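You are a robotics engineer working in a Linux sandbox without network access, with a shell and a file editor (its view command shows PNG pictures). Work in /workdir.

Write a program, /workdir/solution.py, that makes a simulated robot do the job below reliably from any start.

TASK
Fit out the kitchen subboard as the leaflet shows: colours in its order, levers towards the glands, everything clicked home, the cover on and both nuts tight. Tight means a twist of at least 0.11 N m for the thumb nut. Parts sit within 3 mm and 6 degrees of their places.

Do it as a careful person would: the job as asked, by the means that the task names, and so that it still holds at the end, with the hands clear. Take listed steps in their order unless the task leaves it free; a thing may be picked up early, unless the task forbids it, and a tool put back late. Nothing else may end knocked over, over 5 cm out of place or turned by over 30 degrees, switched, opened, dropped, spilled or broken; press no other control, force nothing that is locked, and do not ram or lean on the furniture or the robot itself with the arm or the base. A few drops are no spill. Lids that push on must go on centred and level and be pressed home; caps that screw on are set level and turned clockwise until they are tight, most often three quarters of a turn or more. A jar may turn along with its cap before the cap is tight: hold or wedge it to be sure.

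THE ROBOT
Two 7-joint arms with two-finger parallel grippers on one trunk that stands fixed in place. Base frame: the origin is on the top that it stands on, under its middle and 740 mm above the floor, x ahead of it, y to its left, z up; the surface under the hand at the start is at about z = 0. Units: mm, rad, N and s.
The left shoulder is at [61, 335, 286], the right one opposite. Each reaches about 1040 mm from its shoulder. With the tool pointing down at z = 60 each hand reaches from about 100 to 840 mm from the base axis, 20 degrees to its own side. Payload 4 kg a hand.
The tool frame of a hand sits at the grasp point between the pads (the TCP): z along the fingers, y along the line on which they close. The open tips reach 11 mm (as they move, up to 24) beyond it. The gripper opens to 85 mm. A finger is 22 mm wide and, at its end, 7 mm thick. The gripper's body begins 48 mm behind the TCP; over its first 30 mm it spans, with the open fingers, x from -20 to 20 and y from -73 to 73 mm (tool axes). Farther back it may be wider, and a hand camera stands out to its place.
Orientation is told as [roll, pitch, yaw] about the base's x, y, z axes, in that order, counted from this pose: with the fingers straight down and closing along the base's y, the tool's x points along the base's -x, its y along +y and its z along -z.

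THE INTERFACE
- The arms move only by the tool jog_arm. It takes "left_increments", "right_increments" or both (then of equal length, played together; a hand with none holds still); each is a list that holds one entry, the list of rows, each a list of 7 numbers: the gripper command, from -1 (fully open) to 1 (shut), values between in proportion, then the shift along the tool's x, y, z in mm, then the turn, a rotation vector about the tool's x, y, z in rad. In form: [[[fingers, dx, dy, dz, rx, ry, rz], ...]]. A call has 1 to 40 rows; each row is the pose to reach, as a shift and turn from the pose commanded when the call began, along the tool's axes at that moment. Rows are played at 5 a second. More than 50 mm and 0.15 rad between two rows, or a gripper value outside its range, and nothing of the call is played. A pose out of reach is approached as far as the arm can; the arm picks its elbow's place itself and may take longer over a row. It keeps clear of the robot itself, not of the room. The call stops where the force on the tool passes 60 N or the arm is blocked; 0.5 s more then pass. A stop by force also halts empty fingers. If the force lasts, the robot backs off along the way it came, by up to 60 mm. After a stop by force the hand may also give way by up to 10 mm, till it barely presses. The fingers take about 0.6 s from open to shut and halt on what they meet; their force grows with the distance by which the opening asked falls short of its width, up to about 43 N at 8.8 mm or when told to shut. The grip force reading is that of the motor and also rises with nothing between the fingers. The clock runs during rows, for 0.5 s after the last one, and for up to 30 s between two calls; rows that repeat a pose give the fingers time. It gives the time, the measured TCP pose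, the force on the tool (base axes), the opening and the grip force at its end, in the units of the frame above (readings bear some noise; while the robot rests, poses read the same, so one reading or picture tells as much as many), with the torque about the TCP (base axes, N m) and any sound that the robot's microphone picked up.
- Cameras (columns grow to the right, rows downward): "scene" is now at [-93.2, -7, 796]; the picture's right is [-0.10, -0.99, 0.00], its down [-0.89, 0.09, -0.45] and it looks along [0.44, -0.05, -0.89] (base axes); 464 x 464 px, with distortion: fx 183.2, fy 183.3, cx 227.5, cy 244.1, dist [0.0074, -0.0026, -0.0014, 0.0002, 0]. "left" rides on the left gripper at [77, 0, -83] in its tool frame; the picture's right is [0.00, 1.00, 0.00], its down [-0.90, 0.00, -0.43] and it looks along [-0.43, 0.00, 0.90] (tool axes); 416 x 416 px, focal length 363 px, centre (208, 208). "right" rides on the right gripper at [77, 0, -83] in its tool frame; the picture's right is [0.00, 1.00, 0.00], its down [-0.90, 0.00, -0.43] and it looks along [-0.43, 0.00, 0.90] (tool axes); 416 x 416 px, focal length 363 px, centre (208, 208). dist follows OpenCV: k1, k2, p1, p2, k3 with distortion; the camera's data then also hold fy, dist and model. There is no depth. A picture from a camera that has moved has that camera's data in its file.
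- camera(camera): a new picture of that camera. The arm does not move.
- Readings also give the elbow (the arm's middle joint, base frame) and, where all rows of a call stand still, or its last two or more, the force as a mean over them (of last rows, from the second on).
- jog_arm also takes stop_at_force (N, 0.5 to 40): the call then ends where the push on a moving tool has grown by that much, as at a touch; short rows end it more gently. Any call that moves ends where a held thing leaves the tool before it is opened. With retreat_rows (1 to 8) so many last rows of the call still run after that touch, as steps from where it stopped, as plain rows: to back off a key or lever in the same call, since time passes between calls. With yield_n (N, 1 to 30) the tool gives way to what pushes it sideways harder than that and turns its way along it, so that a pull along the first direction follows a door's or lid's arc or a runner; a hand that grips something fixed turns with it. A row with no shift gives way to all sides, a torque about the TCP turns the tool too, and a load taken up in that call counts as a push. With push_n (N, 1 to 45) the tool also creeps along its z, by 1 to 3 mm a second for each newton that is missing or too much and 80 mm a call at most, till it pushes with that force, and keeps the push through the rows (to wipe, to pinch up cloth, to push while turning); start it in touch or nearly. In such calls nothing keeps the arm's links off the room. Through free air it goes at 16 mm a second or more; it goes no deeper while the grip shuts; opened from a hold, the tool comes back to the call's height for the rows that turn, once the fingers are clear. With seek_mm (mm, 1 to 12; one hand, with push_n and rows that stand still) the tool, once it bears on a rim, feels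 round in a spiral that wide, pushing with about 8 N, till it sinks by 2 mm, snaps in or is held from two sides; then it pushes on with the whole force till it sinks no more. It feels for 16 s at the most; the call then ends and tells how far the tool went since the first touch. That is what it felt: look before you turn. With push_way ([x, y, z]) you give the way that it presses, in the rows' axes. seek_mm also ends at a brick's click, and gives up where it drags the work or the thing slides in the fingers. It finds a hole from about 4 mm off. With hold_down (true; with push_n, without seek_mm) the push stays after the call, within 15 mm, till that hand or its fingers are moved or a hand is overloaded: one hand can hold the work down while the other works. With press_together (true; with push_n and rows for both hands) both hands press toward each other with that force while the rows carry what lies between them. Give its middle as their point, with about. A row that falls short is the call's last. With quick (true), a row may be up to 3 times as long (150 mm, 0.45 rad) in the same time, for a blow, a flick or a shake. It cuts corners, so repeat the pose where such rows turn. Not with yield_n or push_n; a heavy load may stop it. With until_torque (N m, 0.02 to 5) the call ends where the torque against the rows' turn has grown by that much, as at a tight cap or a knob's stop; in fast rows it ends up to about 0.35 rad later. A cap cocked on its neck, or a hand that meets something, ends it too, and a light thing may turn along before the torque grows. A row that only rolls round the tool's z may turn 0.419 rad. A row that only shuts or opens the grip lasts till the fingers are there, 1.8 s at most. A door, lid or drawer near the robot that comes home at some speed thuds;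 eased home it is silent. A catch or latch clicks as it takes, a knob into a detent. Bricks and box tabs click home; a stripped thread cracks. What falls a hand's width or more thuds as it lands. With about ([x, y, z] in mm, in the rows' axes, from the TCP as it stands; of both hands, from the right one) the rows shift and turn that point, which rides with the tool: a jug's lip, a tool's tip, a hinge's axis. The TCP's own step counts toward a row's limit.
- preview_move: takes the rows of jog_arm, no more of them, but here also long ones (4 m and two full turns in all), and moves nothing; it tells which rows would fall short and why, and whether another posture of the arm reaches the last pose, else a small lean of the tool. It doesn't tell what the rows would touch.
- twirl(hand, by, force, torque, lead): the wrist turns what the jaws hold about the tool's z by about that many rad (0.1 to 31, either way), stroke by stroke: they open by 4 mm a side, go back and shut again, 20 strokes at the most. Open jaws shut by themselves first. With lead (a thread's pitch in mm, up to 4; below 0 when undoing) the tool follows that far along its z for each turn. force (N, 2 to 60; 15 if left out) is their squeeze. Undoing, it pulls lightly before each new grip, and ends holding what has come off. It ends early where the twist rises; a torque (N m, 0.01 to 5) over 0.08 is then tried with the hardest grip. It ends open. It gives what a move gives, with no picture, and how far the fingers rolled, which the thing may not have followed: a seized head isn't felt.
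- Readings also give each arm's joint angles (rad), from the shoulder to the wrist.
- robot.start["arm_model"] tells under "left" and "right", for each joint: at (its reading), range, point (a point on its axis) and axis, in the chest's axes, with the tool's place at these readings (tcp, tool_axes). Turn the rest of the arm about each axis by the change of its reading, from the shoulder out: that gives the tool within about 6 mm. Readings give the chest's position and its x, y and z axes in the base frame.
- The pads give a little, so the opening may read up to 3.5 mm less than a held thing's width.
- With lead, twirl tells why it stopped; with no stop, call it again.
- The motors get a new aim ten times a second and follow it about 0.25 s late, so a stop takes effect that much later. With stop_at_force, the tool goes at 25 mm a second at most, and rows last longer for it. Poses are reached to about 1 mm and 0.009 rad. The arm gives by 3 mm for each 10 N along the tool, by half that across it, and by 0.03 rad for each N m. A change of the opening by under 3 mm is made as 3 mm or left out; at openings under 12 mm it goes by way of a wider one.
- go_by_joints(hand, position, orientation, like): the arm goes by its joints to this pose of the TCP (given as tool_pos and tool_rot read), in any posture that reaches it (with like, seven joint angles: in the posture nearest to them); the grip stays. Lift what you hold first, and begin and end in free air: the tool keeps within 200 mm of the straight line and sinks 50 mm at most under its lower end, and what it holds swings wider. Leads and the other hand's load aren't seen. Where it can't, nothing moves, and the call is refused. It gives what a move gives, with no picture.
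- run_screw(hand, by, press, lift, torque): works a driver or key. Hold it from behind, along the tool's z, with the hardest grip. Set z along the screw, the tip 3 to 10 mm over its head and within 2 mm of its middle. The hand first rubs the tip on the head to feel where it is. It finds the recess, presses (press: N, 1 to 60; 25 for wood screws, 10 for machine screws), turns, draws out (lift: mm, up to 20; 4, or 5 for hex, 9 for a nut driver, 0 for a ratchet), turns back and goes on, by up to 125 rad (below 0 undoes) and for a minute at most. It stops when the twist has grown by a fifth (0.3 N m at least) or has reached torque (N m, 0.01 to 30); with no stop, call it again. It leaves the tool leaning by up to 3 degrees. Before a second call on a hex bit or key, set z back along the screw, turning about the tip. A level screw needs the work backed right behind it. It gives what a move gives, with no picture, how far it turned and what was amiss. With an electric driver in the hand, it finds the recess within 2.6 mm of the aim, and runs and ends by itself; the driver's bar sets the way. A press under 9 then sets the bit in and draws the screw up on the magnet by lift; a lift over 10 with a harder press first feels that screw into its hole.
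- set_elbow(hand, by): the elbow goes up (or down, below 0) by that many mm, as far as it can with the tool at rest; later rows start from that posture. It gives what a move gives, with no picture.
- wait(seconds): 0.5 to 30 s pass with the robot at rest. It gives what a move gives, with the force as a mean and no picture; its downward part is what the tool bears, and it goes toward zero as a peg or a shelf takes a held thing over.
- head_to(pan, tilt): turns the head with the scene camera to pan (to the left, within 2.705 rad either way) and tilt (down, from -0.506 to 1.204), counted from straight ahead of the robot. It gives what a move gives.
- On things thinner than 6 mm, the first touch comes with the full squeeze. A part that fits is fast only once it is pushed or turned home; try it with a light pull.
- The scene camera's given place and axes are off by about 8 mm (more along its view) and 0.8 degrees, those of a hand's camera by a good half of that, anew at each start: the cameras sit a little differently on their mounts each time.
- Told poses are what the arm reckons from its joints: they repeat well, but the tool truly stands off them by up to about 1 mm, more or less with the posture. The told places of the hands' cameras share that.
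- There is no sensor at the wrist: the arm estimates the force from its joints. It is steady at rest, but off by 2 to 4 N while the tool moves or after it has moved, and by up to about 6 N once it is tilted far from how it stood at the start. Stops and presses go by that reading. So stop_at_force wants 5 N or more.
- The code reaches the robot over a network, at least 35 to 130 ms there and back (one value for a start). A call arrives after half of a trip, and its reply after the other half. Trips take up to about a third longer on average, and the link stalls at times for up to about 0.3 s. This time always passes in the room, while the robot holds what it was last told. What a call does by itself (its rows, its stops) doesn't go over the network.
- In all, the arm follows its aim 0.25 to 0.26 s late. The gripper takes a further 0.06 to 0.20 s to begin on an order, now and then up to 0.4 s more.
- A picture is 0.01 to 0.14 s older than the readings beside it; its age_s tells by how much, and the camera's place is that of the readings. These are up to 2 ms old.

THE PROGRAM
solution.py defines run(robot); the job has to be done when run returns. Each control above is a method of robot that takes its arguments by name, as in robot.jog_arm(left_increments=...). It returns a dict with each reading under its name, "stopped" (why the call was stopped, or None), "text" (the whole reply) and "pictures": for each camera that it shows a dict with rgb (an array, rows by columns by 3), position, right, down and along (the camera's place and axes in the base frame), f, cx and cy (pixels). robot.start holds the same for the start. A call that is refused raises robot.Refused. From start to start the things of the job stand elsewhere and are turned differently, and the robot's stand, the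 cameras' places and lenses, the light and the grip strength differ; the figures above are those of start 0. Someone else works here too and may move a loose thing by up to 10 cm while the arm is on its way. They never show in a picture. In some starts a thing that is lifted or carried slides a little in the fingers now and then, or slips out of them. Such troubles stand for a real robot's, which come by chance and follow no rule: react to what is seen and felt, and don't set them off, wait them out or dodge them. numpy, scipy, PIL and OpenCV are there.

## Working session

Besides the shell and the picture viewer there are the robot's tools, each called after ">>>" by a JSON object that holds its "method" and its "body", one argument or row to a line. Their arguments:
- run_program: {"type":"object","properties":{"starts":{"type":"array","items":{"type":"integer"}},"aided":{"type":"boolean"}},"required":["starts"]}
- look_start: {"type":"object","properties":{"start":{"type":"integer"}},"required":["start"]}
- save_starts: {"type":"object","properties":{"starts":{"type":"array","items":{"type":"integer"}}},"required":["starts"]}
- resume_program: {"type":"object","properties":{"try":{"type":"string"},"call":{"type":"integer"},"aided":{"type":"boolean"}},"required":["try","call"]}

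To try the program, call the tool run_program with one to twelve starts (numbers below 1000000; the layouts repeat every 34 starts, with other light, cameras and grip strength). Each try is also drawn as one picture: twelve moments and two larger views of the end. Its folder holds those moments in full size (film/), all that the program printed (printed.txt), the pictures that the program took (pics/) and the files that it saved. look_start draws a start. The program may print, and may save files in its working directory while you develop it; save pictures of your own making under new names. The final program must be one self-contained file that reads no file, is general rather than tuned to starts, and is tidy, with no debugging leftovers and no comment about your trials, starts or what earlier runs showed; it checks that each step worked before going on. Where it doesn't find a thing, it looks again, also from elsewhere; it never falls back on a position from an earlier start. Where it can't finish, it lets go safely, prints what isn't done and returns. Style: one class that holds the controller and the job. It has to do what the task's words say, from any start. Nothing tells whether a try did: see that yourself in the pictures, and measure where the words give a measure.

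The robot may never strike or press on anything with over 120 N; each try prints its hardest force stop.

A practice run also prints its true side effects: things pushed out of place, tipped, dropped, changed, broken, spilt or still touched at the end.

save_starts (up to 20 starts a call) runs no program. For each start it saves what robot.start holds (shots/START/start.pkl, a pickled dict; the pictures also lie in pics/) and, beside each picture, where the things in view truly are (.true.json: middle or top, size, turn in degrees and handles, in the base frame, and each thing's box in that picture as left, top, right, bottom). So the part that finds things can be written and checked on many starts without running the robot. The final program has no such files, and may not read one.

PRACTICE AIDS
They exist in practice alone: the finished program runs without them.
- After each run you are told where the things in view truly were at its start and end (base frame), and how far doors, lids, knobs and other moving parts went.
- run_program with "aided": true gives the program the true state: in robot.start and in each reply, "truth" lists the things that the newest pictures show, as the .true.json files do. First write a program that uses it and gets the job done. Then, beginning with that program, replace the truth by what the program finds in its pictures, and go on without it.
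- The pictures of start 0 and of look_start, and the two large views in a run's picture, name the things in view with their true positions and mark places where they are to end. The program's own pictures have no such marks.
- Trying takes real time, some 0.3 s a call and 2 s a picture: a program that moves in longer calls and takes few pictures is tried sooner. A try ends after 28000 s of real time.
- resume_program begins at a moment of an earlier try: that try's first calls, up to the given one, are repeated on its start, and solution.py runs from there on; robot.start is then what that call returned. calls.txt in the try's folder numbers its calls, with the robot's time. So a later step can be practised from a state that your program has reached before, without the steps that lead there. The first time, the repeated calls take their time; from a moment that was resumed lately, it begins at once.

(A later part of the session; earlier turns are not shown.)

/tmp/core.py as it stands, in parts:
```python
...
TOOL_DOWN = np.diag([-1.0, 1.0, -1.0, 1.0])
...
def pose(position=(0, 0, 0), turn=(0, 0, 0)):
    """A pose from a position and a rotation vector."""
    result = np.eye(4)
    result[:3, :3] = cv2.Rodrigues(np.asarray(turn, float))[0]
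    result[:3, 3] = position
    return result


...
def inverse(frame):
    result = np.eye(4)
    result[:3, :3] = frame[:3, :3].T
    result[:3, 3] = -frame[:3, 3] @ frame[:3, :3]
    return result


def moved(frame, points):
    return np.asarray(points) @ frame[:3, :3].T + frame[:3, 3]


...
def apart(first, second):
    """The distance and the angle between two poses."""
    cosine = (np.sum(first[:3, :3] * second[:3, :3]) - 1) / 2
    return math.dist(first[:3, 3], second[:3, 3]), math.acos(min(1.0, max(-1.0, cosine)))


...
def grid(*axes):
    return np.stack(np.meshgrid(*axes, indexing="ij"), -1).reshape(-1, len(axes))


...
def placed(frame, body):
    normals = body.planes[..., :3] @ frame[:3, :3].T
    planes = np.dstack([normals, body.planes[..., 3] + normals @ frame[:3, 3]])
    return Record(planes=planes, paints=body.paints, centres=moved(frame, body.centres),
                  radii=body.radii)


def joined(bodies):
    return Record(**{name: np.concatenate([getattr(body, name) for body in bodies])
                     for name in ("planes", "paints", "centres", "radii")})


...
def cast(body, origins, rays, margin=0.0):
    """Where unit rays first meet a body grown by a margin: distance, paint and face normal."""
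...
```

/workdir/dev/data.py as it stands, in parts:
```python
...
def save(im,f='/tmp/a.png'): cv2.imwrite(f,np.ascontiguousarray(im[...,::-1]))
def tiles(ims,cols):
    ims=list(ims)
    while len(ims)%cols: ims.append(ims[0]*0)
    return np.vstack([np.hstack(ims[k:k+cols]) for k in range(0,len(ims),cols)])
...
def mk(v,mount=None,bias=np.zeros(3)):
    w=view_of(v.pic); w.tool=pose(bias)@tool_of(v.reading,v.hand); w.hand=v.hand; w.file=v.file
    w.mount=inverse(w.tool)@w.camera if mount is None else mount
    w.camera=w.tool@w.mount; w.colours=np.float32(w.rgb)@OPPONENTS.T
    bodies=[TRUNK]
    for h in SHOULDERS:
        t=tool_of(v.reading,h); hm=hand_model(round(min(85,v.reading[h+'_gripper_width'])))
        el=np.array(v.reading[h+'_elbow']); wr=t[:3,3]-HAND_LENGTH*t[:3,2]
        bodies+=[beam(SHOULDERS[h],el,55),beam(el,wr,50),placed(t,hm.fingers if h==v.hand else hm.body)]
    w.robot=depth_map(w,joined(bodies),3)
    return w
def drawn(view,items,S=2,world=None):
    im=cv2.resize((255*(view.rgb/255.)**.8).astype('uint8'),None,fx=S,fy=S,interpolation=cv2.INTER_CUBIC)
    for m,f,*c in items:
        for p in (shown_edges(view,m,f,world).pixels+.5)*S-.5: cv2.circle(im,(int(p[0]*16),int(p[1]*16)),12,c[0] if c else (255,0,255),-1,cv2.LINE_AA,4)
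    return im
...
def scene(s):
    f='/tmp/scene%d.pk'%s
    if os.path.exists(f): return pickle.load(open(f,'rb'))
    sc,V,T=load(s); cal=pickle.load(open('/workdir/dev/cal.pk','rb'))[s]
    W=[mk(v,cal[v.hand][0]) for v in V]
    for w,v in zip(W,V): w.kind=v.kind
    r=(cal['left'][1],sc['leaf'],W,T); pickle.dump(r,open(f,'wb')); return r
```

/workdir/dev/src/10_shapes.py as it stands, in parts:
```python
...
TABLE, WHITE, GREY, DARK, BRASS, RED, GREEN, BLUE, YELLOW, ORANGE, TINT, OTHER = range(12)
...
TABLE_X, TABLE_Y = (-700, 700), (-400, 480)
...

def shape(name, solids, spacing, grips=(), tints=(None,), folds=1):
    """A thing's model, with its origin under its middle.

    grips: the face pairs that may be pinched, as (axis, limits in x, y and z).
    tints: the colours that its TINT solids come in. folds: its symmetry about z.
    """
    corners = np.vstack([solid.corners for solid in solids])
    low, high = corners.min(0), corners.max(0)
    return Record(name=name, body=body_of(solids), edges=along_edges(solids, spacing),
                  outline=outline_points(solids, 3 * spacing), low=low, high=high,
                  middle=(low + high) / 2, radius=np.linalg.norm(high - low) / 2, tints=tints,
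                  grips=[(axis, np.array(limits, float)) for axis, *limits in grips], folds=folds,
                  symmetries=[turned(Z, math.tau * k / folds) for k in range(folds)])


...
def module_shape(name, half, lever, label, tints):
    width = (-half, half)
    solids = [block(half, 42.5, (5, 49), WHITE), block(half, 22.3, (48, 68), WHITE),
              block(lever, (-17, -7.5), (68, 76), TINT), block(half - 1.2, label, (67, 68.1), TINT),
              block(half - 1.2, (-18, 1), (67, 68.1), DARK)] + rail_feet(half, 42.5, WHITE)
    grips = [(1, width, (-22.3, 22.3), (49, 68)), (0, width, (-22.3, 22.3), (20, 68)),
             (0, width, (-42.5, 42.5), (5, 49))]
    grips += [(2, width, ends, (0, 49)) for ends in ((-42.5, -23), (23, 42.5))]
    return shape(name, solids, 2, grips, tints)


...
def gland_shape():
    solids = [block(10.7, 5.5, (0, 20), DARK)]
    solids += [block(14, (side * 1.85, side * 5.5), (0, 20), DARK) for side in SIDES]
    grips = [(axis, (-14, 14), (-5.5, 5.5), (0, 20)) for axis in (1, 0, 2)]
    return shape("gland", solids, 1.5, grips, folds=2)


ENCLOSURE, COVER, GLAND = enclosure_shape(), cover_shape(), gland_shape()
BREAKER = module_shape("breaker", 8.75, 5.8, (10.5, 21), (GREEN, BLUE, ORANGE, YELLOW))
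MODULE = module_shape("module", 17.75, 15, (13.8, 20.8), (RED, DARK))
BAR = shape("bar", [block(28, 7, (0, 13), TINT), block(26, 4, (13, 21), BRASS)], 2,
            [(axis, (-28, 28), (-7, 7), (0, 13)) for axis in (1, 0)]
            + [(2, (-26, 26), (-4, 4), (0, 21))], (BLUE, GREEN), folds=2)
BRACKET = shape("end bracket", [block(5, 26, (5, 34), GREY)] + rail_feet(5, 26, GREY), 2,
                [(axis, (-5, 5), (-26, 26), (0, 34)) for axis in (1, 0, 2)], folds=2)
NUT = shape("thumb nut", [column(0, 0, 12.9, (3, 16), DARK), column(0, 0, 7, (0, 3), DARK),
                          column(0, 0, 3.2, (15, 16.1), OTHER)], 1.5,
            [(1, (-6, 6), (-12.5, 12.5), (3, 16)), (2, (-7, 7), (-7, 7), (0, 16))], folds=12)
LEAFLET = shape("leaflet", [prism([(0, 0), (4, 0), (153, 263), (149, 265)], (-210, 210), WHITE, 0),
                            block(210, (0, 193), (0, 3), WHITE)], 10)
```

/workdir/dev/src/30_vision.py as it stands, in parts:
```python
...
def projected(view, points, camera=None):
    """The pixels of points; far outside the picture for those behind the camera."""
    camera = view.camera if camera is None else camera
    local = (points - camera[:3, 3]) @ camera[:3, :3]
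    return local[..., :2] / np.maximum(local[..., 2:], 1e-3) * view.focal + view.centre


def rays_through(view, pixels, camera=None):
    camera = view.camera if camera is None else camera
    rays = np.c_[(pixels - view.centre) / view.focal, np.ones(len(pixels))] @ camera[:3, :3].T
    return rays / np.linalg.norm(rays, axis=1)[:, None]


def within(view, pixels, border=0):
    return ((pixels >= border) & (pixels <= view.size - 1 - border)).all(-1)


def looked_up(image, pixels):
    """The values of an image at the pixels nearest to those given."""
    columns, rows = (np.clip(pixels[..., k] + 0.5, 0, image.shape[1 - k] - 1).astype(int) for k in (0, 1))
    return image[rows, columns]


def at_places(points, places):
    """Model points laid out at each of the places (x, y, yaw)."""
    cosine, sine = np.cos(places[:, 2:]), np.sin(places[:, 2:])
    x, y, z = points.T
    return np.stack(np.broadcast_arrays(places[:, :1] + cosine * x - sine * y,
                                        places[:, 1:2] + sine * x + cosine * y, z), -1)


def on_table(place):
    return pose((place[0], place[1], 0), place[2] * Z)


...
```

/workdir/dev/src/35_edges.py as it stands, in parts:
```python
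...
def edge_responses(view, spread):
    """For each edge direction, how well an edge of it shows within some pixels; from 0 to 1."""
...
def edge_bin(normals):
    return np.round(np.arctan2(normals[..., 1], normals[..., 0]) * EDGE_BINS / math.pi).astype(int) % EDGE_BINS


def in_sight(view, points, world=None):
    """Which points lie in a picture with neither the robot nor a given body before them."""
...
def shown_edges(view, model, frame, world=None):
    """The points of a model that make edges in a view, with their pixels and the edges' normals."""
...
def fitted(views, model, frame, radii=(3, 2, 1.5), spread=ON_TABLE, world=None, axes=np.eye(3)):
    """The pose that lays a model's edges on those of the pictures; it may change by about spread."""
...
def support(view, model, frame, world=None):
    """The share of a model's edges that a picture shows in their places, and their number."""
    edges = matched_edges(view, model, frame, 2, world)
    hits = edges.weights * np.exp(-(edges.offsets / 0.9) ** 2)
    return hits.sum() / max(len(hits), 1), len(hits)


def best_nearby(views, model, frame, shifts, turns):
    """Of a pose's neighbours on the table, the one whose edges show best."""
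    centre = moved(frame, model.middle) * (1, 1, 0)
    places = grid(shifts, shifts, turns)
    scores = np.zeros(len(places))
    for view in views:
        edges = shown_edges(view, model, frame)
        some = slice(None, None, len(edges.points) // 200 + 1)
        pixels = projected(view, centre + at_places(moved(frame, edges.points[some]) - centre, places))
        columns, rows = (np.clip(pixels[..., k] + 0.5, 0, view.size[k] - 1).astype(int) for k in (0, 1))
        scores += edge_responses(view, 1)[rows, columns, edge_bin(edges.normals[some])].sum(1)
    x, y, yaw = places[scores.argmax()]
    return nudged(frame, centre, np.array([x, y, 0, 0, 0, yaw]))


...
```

View /tmp/a.png

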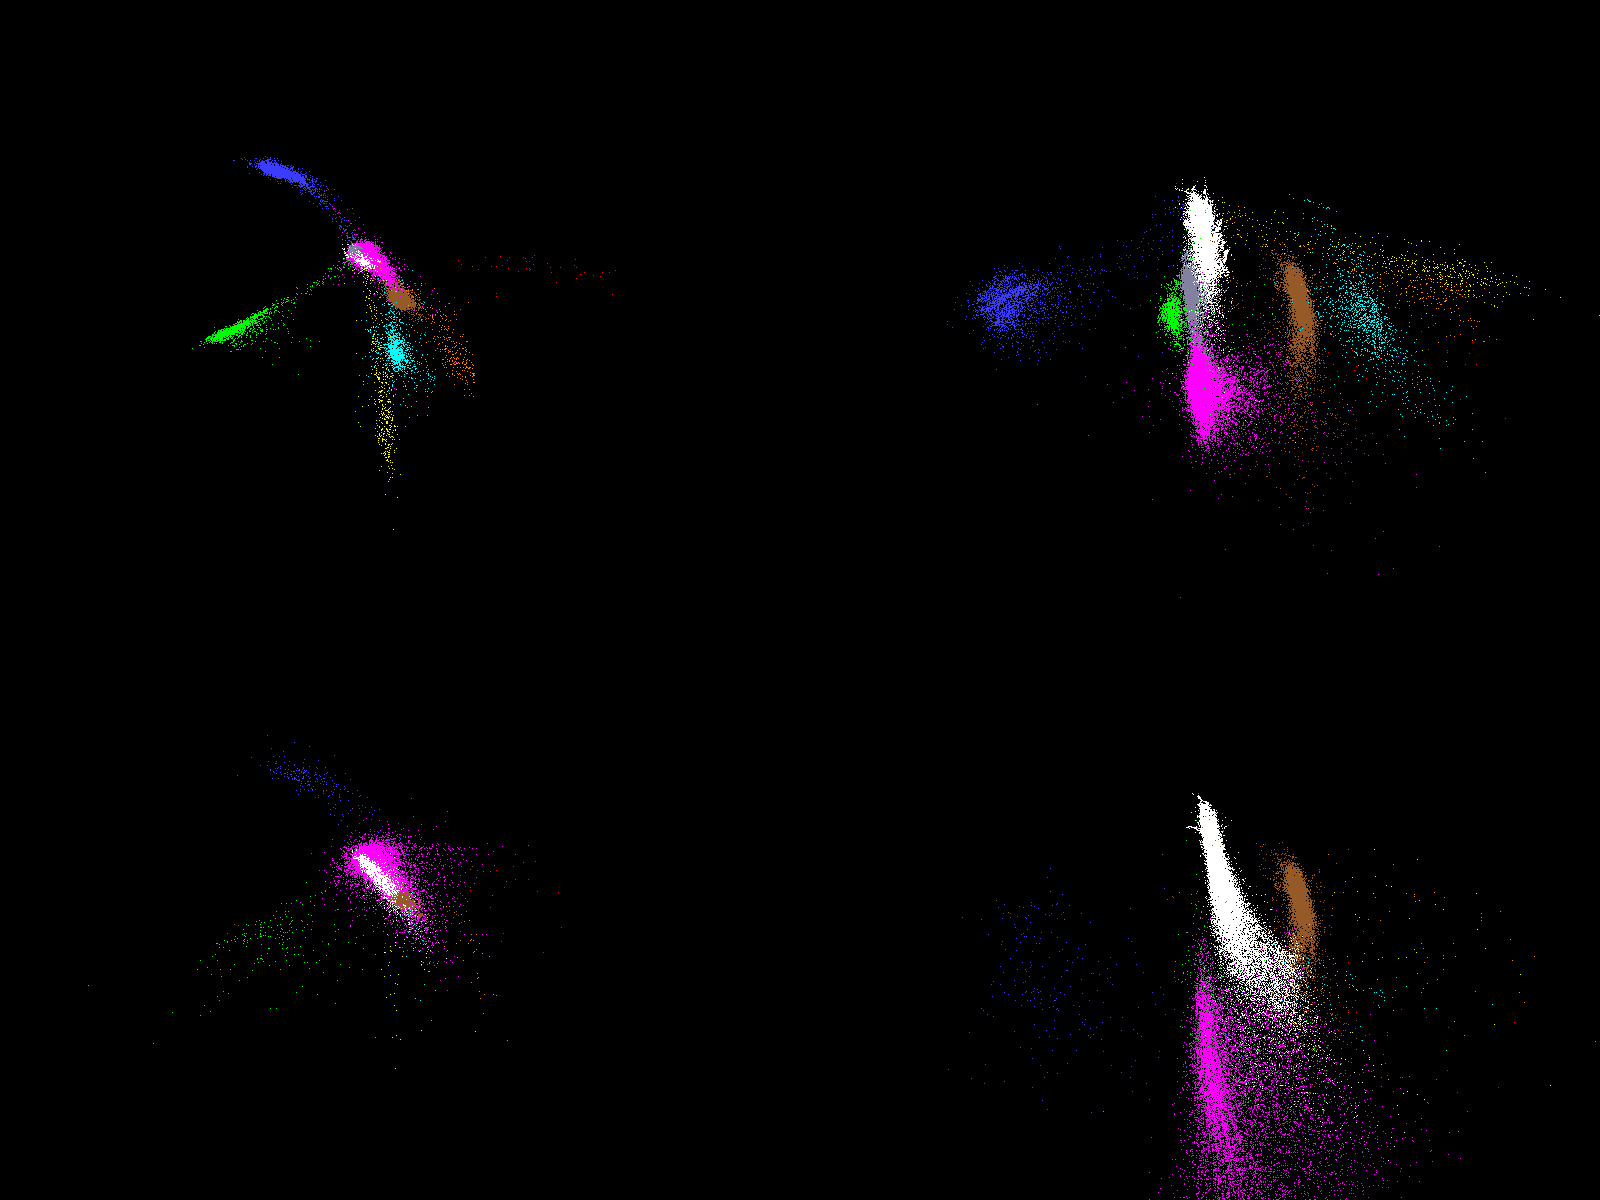

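```bash
cd /workdir/dev; python3 - <<'E'
p='/workdir/dev/src/10_shapes.py';s=open(p).read()
s=s.replace('''def shape(name, solids, spacing, grips=(), tints=(None,), folds=1):
    """A thing's model, with its origin under its middle.

    grips: the face pairs that may be pinched, as (axis, limits in x, y and z).
    tints: the colours that its TINT solids come in. folds: its symmetry about z.
    """''','''def shape(name, solids, spacing, grips=(), ups=(Z,), tints=(None,), folds=1):
    """A thing's model, with its origin under its middle.

    grips: the face pairs that may be pinched, as (axis, limits in x, y and z).
    ups: its axes that may point up when it lies on the table.
    tints: the colours that its TINT solids come in. folds: its symmetry about z.
    """''')
s=s.replace("folds=folds,\n","folds=folds,\n                  ups=ups, spacing=spacing,\n")
s=s.replace("return shape(name, solids, 2, grips, tints)","return shape(name, solids, 2, grips, (Z, X, -X, Y, -Y), tints)")
s=s.replace('''shape("gland", solids, 1.5, grips, folds=2)''','''shape("gland", solids, 1.5, grips, (Z, Y, X), folds=2)''')
s=s.replace("(0, 21))], (BLUE, GREEN), folds=2)","(0, 21))], (Z, Y, -Z), (BLUE, GREEN), folds=2)")
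s=s.replace("for axis in (1, 0, 2)], folds=2)","for axis in (1, 0, 2)], (Z, X, Y, -Z), folds=2)")
s=s.replace("(0, 16))], folds=12)","(0, 16))], (Z, -Z, X), folds=12)")
s+='''KINDS = (COVER, MODULE, BREAKER, BAR, BRACKET, NUT, GLAND)


'''
open(p,'w').write(s.replace("], 10)\n\n\nKINDS","], 10)\nKINDS").replace("], 10)\n\nKINDS","], 10)\nKINDS"))
E
cat > src/40_parts.py <<'E'
TABLE_CHROMA, GREY_CHROMA = (0.21, -0.31), (-0.19, 0.28)
# By paint: hue in degrees, saturation and lightness, then the spreads along, across and in lightness.
PALETTE = {TABLE: (-56, 0.34, -0.2, 0.05, 0.035, 0.5), WHITE: (-56, 0.02, 0.6, 0.06, 0.04, 0.3),
           GREY: (-56, 0.0, -0.1, 0.06, 0.04, 0.3), DARK: (-56, 0.03, -0.85, 0.08, 0.05, 0.35),
           BRASS: (-75, 0.65, -0.2, 0.15, 0.06, 0.45), RED: (-2, 0.85, -0.3, 0.25, 0.1, 0.5),
           GREEN: (-144, 0.7, -0.2, 0.2, 0.1, 0.5), BLUE: (124, 0.6, -0.1, 0.15, 0.1, 0.5),
           YELLOW: (-84, 1.0, 0.1, 0.3, 0.07, 0.45), ORANGE: (-56, 0.8, 0.0, 0.2, 0.07, 0.45)}
ALIKE = {WHITE: {WHITE: 1, GREY: 0.7}, GREY: {GREY: 1, WHITE: 0.4, DARK: 0.6}, DARK: {DARK: 1, GREY: 0.3},
         BRASS: {BRASS: 1, YELLOW: 1, ORANGE: 0.5}, YELLOW: {YELLOW: 1, BRASS: 0.7}}


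def paint_chances(view, enclosure):
    """For each pixel and paint, how well they agree; the table serves as the reference colour."""
    logs = np.log(cv2.GaussianBlur(np.float32(view.rgb), (0, 0), 0.6) + 8)
    image = np.dstack([logs[..., 0] - logs[..., 1], logs[..., 2] - logs[..., 1], logs.mean(2)])
    points = moved(enclosure, grid(np.arange(*TABLE_X, 6), np.arange(*TABLE_Y, 6), [0]))
    samples = looked_up(image, projected(view, points[in_sight(view, points)]))
    reference = np.float32([*TABLE_CHROMA, np.median(image[..., 2]) - 0.2])
    for reach in (0.17, 0.1, 0.06):
        near = np.linalg.norm(samples[:, :2] - reference[:2], axis=1) < reach
        if near.sum() > 60:
            reference = np.median(samples[near], 0)
    red, blue, light = np.moveaxis(image - reference - np.float32([*GREY_CHROMA, 0]), 2, 0)
    odds = {}
    for paint, (hue, saturation, lightness, *spreads) in PALETTE.items():
        cosine, sine = math.cos(math.radians(hue)), math.sin(math.radians(hue))
        offsets = (cosine * red + sine * blue - saturation, cosine * blue - sine * red, light - lightness)
        squared = sum((offset / spread) ** 2 for offset, spread in zip(offsets, spreads))
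        odds[paint] = (4 if paint == TABLE else 1) / math.prod(spreads) / (1 + squared / 6) ** 5
    total = sum(odds.values())
    return {paint: sum(share * odds[other] for other, share in ALIKE.get(paint, {paint: 1}).items()) / total
            for paint in odds}


def resting(model, up):
    """The pose of a model that lies on the table, over the origin, with one of its axes up."""
    frame = pose(turn=np.cross(up, Z) * math.pi / 2 + (up[2] < 0) * math.pi * Y) @ pose(-model.middle)
    return pose(-moved(frame, model.outline)[:, 2].min() * Z) @ frame


def template_of(model, up):
    """What shows of a resting model from above, set out round a key spot of one paint."""
    frame, step = resting(model, up), model.spacing / 2
    steps = np.arange(-model.radius - 2, model.radius + 2, step)
    above = grid(steps, steps, [200])
    distance, paints, _ = cast(placed(frame, model.body), above, -Z)
    tops, paints = above - distance[:, None] * Z, paints.reshape(len(steps), -1)
    depth = sum(step * cv2.distanceTransform(np.uint8(paints == paint), cv2.DIST_L2, 5)
                for paint in np.unique(paints) if paint not in (TABLE, OTHER)).ravel()
    paints = paints.ravel()
    key = np.argmax(depth * np.where(paints == TINT, 3, 1))
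    patches = {}
    for paint in np.unique(paints[depth > 2.4]):
        inner = tops[(paints == paint) & (depth > 2.4)]
        patches[paint] = inner[np.random.default_rng(0).permutation(len(inner))[:40]]
    sky = Record(camera=pose(3000 * Z) @ TOOL_DOWN, focal=np.full(2, 3000.0), centre=np.full(2, 500.0),
                 size=np.full(2, 1000), robot=np.full((1, 1), np.inf))
    edges = shown_edges(sky, model, frame)
    some = slice(None, None, len(edges.points) // 70 + 1)
    shift = pose(tops[key] * (-1, -1, 0))
    half_turn = model.folds > 1 and abs(up[2]) > 0
    return Record(model=model, frame=shift @ frame, paint=paints[key], height=tops[key, 2], radius=depth[key],
                  patches={paint: moved(shift, points) for paint, points in patches.items()},
                  edges=moved(shift @ frame, edges.points[some]),
                  ways=np.c_[edges.normals[some, ::-1], np.zeros(len(edges.normals[some]))],
                  yaws=np.arange(0, math.tau / (model.folds if half_turn else 1), min(0.2, 5 / model.radius)))


TEMPLATES = [template_of(model, up) for model in KINDS for up in model.ups]


def chances_of(view, model, paint):
    return np.max([view.chances[tint] for tint in model.tints], 0) if paint == TINT else view.chances[paint]


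def proposals(view, template, allowed):
    """Scores and poses at which a template's paints and edges match a view.

    allowed tells which of some points may belong to the thing.
    """
    model = template.model
    scale = view.focal[0] / max(view.camera[2, 3] - template.height, 100)
    size, stride = max(2, round(template.radius * scale)), max(2, round(1.3 * model.spacing * scale))
    keyed = cv2.blur(chances_of(view, model, template.paint), (size, size))[::stride, ::stride] > 0.55
    rays = rays_through(view, np.argwhere(keyed)[:, ::-1] * stride)
    rays = rays[rays[:, 2] < -0.6]
    seeds = view.camera[:3, 3] + rays * (template.height - view.camera[2, 3]) / rays[:, 2:]
    seeds = seeds[in_sight(view, seeds) & allowed(seeds)]
    places = np.c_[np.repeat(seeds[:, :2], len(template.yaws), 0), np.tile(template.yaws, len(seeds))]
    scores = np.ones(len(places))
    for paint, points in template.patches.items():
        pixels = projected(view, at_places(points[:12], places))
        scores *= (0.1 + looked_up(chances_of(view, model, paint), pixels).mean(1)) ** (1 / len(template.patches))
    keep = np.argsort(-scores + 0.02 * np.sin(np.arange(len(scores))))[:6000]
    keep = keep[scores[keep] > 0.55]
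    places, scores = places[keep], scores[keep]
    pixels = projected(view, at_places(template.edges, places))
    along = projected(view, at_places(template.edges + template.ways, places)) - pixels
    shown = looked_up(view.responses, pixels, edge_bin(along[..., ::-1] * (-1, 1))) * within(view, pixels, 2)
    scores *= shown.mean(1)
    found = []
    while len(found) < 12 and scores.max(initial=0) > 0.42:
        best = scores.argmax()
        found.append((scores[best], on_table(places[best]) @ template.frame))
        scores[np.linalg.norm(places[:, :2] - places[best, :2], axis=1) < 0.4 * model.radius] = 0
    return found


def likeness(views, template, frame, world=None):
    """How well a pose agrees with the pictures, from 0 to 1, and the tint that they show."""
    model, carried = template.model, frame @ inverse(template.frame)
    own = placed(frame, model.body)
    everything = own if world is None else joined([own, world])
    total, weights, votes = 0.0, 0.0, np.zeros(len(model.tints))
    for view in views:
        share, count = support(view, model, frame, world)
        weight = count / len(template.edges) * (300 / math.dist(view.camera[:3, 3], frame[:3, 3])) ** 2
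        agreement = []
        for paint, points in template.patches.items():
            points = moved(carried, points)
            pixels = projected(view, points[in_sight(view, points, everything)])
            if len(pixels) > len(points) / 3:
                agreement.append(0.1 + 0.9 * looked_up(chances_of(view, model, paint), pixels).mean())
                if paint == TINT:
                    votes += [weight * looked_up(view.chances[tint], pixels).mean() for tint in model.tints]
        if agreement:
            total += weight * share * math.prod(agreement) ** (1 / len(agreement))
            weights += weight
    return total / (weights + 0.15), model.tints[votes.argmax()]


E
python3 - <<'E'
p='/workdir/dev/src/30_vision.py';s=open(p).read()
s=s.replace('''def looked_up(image, pixels):''','''def looked_up(image, pixels, channels=Ellipsis):''').replace("return image[rows, columns]","return image[rows, columns, channels]")
open(p,'w').write(s)
p='/workdir/dev/src/35_edges.py';s=open(p).read()
s=s.replace('''        columns, rows = (np.clip(pixels[..., k] + 0.5, 0, view.size[k] - 1).astype(int) for k in (0, 1))
        scores += edge_responses(view, 1)[rows, columns, edge_bin(edges.normals[some])].sum(1)''','''        scores += looked_up(edge_responses(view, 1), pixels, edge_bin(edges.normals[some])).sum(1)''')
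open(p,'w').write(s)
E
cat > t_det.py <<'E'
from data import *
for t in TEMPLATES: print(t.model.name,t.frame[2,:3],t.paint,round(t.height,1),round(t.radius,1),list(t.patches),len(t.edges),len(t.yaws))
s=int(sys.argv[1]); enc,leaf,W,T=scene(s)
col={TABLE:(60,40,20),WHITE:(255,255,255),GREY:(130,130,160),DARK:(255,0,255),BRASS:(0,255,255),RED:(255,0,0),GREEN:(0,255,0),BLUE:(60,60,255),YELLOW:(255,255,0),ORANGE:(255,140,0)}
ims=[]
fixed=joined([placed(enc,ENCLOSURE.body),placed(leaf,LEAFLET.body)])
for w in [w for w in W if w.kind=='sur'][-10:-2:2]:
    t0=time.time(); w.chances=paint_chances(w,enc); w.responses=edge_responses(w,2); t1=time.time()
    def allowed(p):
        l=moved(inverse(enc),p); return (abs(l[:,0])<700)&(l[:,1]>-400)&(l[:,1]<480)&in_sight(w,p,fixed)&((abs(l[:,0])>140)|(abs(l[:,1])>90))
    C=[(sc,t,f) for t in TEMPLATES for sc,f in proposals(w,t,allowed)]; t2=time.time()
    R=[]
    for sc,t,f in C:
        f=fitted([w],t.model,f); R.append((likeness([w],t,f)[0],sc,t,f))
    R.sort(key=lambda r:-r[0])
    print(round(t1-t0,2),round(t2-t1,2),round(time.time()-t2,2),len(C),[(r[2].model.name[:4],round(r[0],2),round(r[1],2)) for r in R[:16]])
    k=np.array([w.chances[p] for p in col]).argmax(0)
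    ims+=[drawn(w,[(r[2].model,r[3]) for r in R if r[0]>.5],1),np.array(list(col.values()),'uint8')[k]]
save(tiles(ims,4))
E
python3 t_det.py 5 | sed 's/np.float64//g;s/np.int64//g;s/np.float32//g'
```

```text
cover [0. 0. 1.] 1 32.5 35.0 [(1), (3)] 65 106
module [0. 0. 1.] 10 76.0 5.0 [(1), (3), (10)] 65 76
module [1. 0. 0.] 1 35.5 28.0 [(1), (10)] 58 76
module [-1.  0.  0.] 1 35.5 28.0 [(1), (10)] 58 76
module [0. 1. 0.] 1 64.8 18.0 [(1), (10)] 55 76
module [ 0. -1.  0.] 1 85.0 18.0 [(1), (10)] 55 76
breaker [0. 0. 1.] 10 68.1 5.0 [(1), (3), (10)] 68 73
breaker [1. 0. 0.] 1 17.5 27.8 [(1), (10)] 58 73
breaker [-1.  0.  0.] 1 17.5 27.8 [(1), (10)] 58 73
breaker [0. 1. 0.] 10 35.0 4.0 [(1), (10)] 59 73
breaker [ 0. -1.  0.] 10 59.5 4.0 [(1), (10)] 59 73
bar [0. 0. 1.] 10 13.0 2.0 [(4)] 65 20
bar [0. 1. 0.] 10 14.0 7.0 [(4), (10)] 52 39
bar [-0.  0. -1.] 10 21.0 7.0 [(10)] 35 20
end bracket [0. 0. 1.] 2 34.0 5.0 [(2)] 62 20
end bracket [1. 0. 0.] 2 10.0 15.0 [(2)] 46 40
end bracket [0. 1. 0.] 2 52.0 5.0 [(2)] 51 40
end bracket [-0.  0. -1.] 2 34.0 5.0 [(2)] 48 20
thumb nut [0. 0. 1.] 3 16.0 5.2 [(3)] 42 3
thumb nut [-0.  0. -1.] 3 16.1 12.1 [(3)] 48 3
thumb nut [1. 0. 0.] 3 25.5 8.2 [(3)] 37 32
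gland [0. 0. 1.] 3 20.0 6.0 [(3)] 46 16
gland [0. 1. 0.] 3 11.0 10.5 [(3)] 48 32
gland [1. 0. 0.] 3 24.7 6.0 [(3)] 36 32
0.05 1.64 1.14 126 [('end ', (0.67), (0.97)), ('end ', (0.5), (0.85)), ('thum', (0.33), (0.8)), ('glan', (0.31), (0.91)), ('glan', (0.31), (0.87)), ('end ', (0.3), (0.64)), ('glan', (0.29), (0.73)), ('end ', (0.28), (0.77)), ('glan', (0.27), (0.83)), ('thum', (0.27), (0.81)), ('glan', (0.26), (0.81)), ('glan', (0.26), (0.87)), ('glan', (0.25), (0.84)), ('end ', (0.22), (0.74)), ('end ', (0.22), (0.72)), ('glan', (0.22), (0.82))]
0.04 0.82 0.34 38 [('modu', (0.71), (1.07)), ('bar', (0.68), (1.06)), ('bar', (0.65), (1.08)), ('bar', (0.64), (1.06)), ('bar', (0.55), (1.09)), ('bar', (0.46), (0.68)), ('bar', (0.44), (0.82)), ('bar', (0.39), (0.64)), ('bar', (0.38), (0.59)), ('bar', (0.31), (0.57)), ('bar', (0.26), (0.51)), ('bar', (0.24), (0.94)), ('modu', (0.21), (0.54)), ('modu', (0.2), (0.43)), ('end ', (0.18), (0.56)), ('modu', (0.18), (0.47))]
0.04 3.52 2.02 183 [('bar', (0.63), (1.03)), ('end ', (0.61), (1.0)), ('bar', (0.61), (1.06)), ('brea', (0.57), (0.79)), ('brea', (0.55), (0.77)), ('brea', (0.52), (0.78)), ('brea', (0.51), (0.73)), ('end ', (0.45), (0.93)), ('bar', (0.41), (0.88)), ('bar', (0.4), (0.55)), ('bar', (0.4), (0.69)), ('brea', (0.36), (0.52)), ('glan', (0.34), (0.71)), ('end ', (0.34), (0.88)), ('end ', (0.33), (0.88)), ('end ', (0.33), (0.81))]
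0.04 2.96 0.87 111 [('glan', (0.6), (0.96)), ('thum', (0.56), (0.94)), ('glan', (0.51), (0.77)), ('glan', (0.5), (0.64)), ('glan', (0.5), (0.81)), ('glan', (0.49), (0.88)), ('glan', (0.49), (0.59)), ('thum', (0.46), (0.76)), ('end ', (0.46), (0.85)), ('end ', (0.45), (0.8)), ('end ', (0.44), (0.86)), ('end ', (0.41), (0.85)), ('thum', (0.38), (0.86)), ('end ', (0.38), (0.85)), ('thum', (0.35), (0.89)), ('end ', (0.34), (0.76))]
```

View /tmp/a.png

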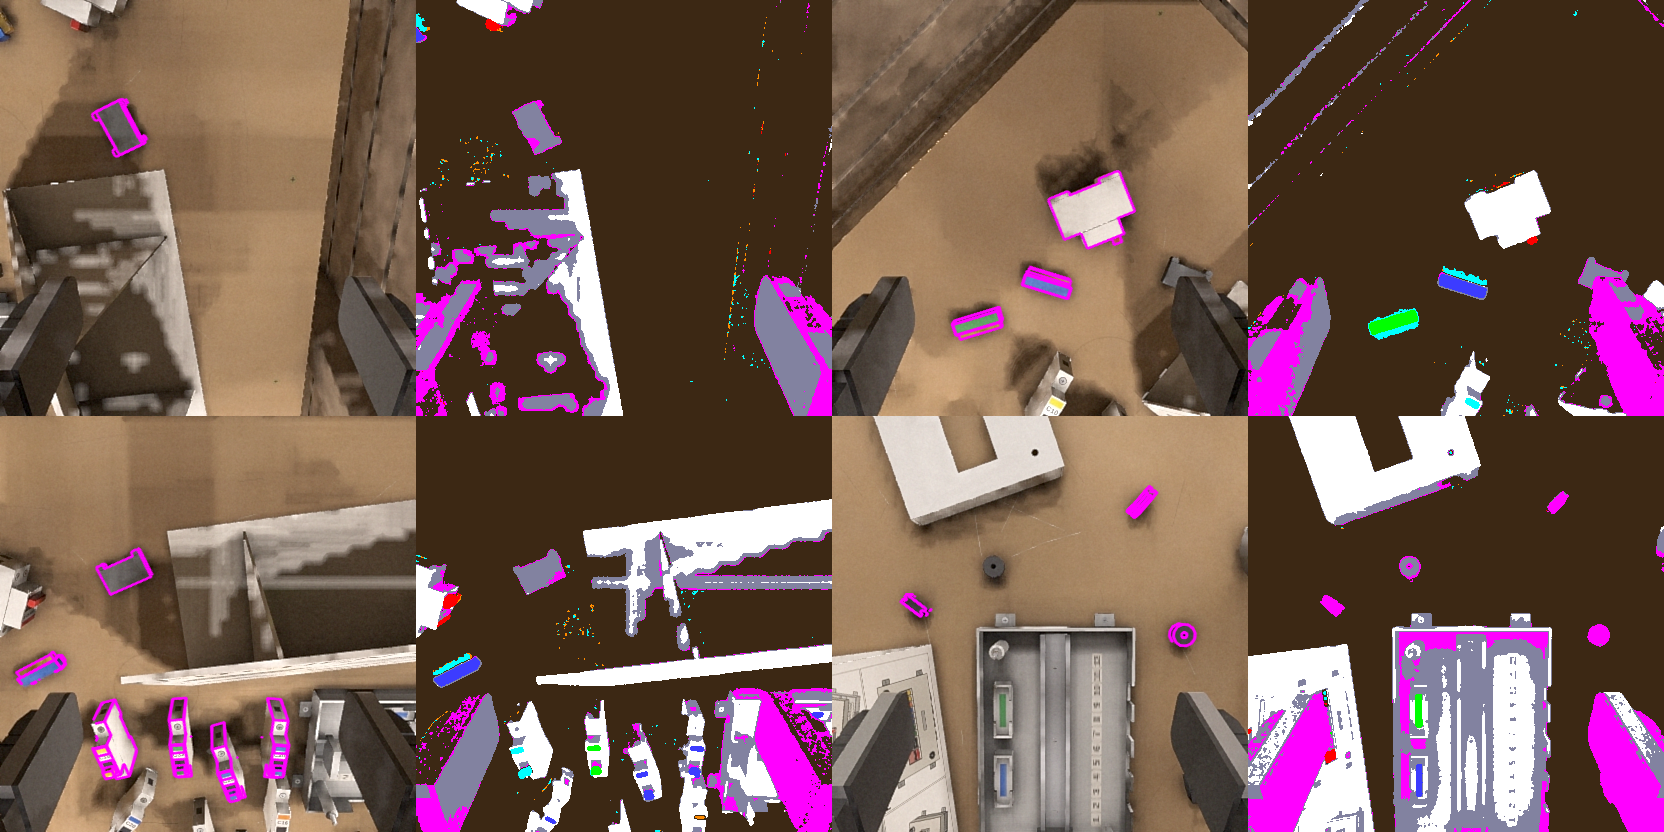

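```bash
cd /workdir/dev; cat > t_leaf.py <<'E'
from data import *
ims=[]
for s in (5,9,13):
    enc,leaf,W,T=scene(s)
    ws=[w for w in W if in_sight(w,moved(leaf,LEAFLET.outline)).mean()>.15]
    f=best_nearby(ws,LEAFLET,leaf,np.arange(-16,17,2),np.radians(np.arange(-4,4.1,.5)))
    f=fitted(ws,LEAFLET,f,(4,3,2))
    print(s,len(ws),apart(f,leaf),[round(support(w,LEAFLET,f)[0],2) for w in ws])
    P=moved(f,[[210,193,3],[-210,193,3],[0,193,3]])
    ws.sort(key=lambda w:-in_sight(w,P).sum())
    ims+=[drawn(w,[(LEAFLET,f)],1) for w in ws[:4]]
save(tiles(ims,4))
E
python3 t_leaf.py| sed 's/np.float64//g'
```

```text
5 19 (4.43885081764721, 0.02144337223926202) [(0.77), (0.86), (0.78), (0.85), (0.55), (0.44), (0.75), (0.79), (0.37), (0.98), (0.95), (0.69), (0.71), (0.72), (0.67), (0.84), (0.69), (0.8), (0.9)]
9 14 (6.402164078571645, 0.012822362770274072) [(0.66), (0.68), (0.55), (0.46), (0.6), (0.71), (0.72), (0.5), (0.67), (0.63), (0.46), (0.63), (0.69), (0.66)]
13 12 (16.678759015786294, 0.02475791929578351) [(0.83), (0.66), (0.56), (0.25), (0.63), (0.76), (0.64), (0.57), (0.84), (0.54), (0.42), (0.82)]
```

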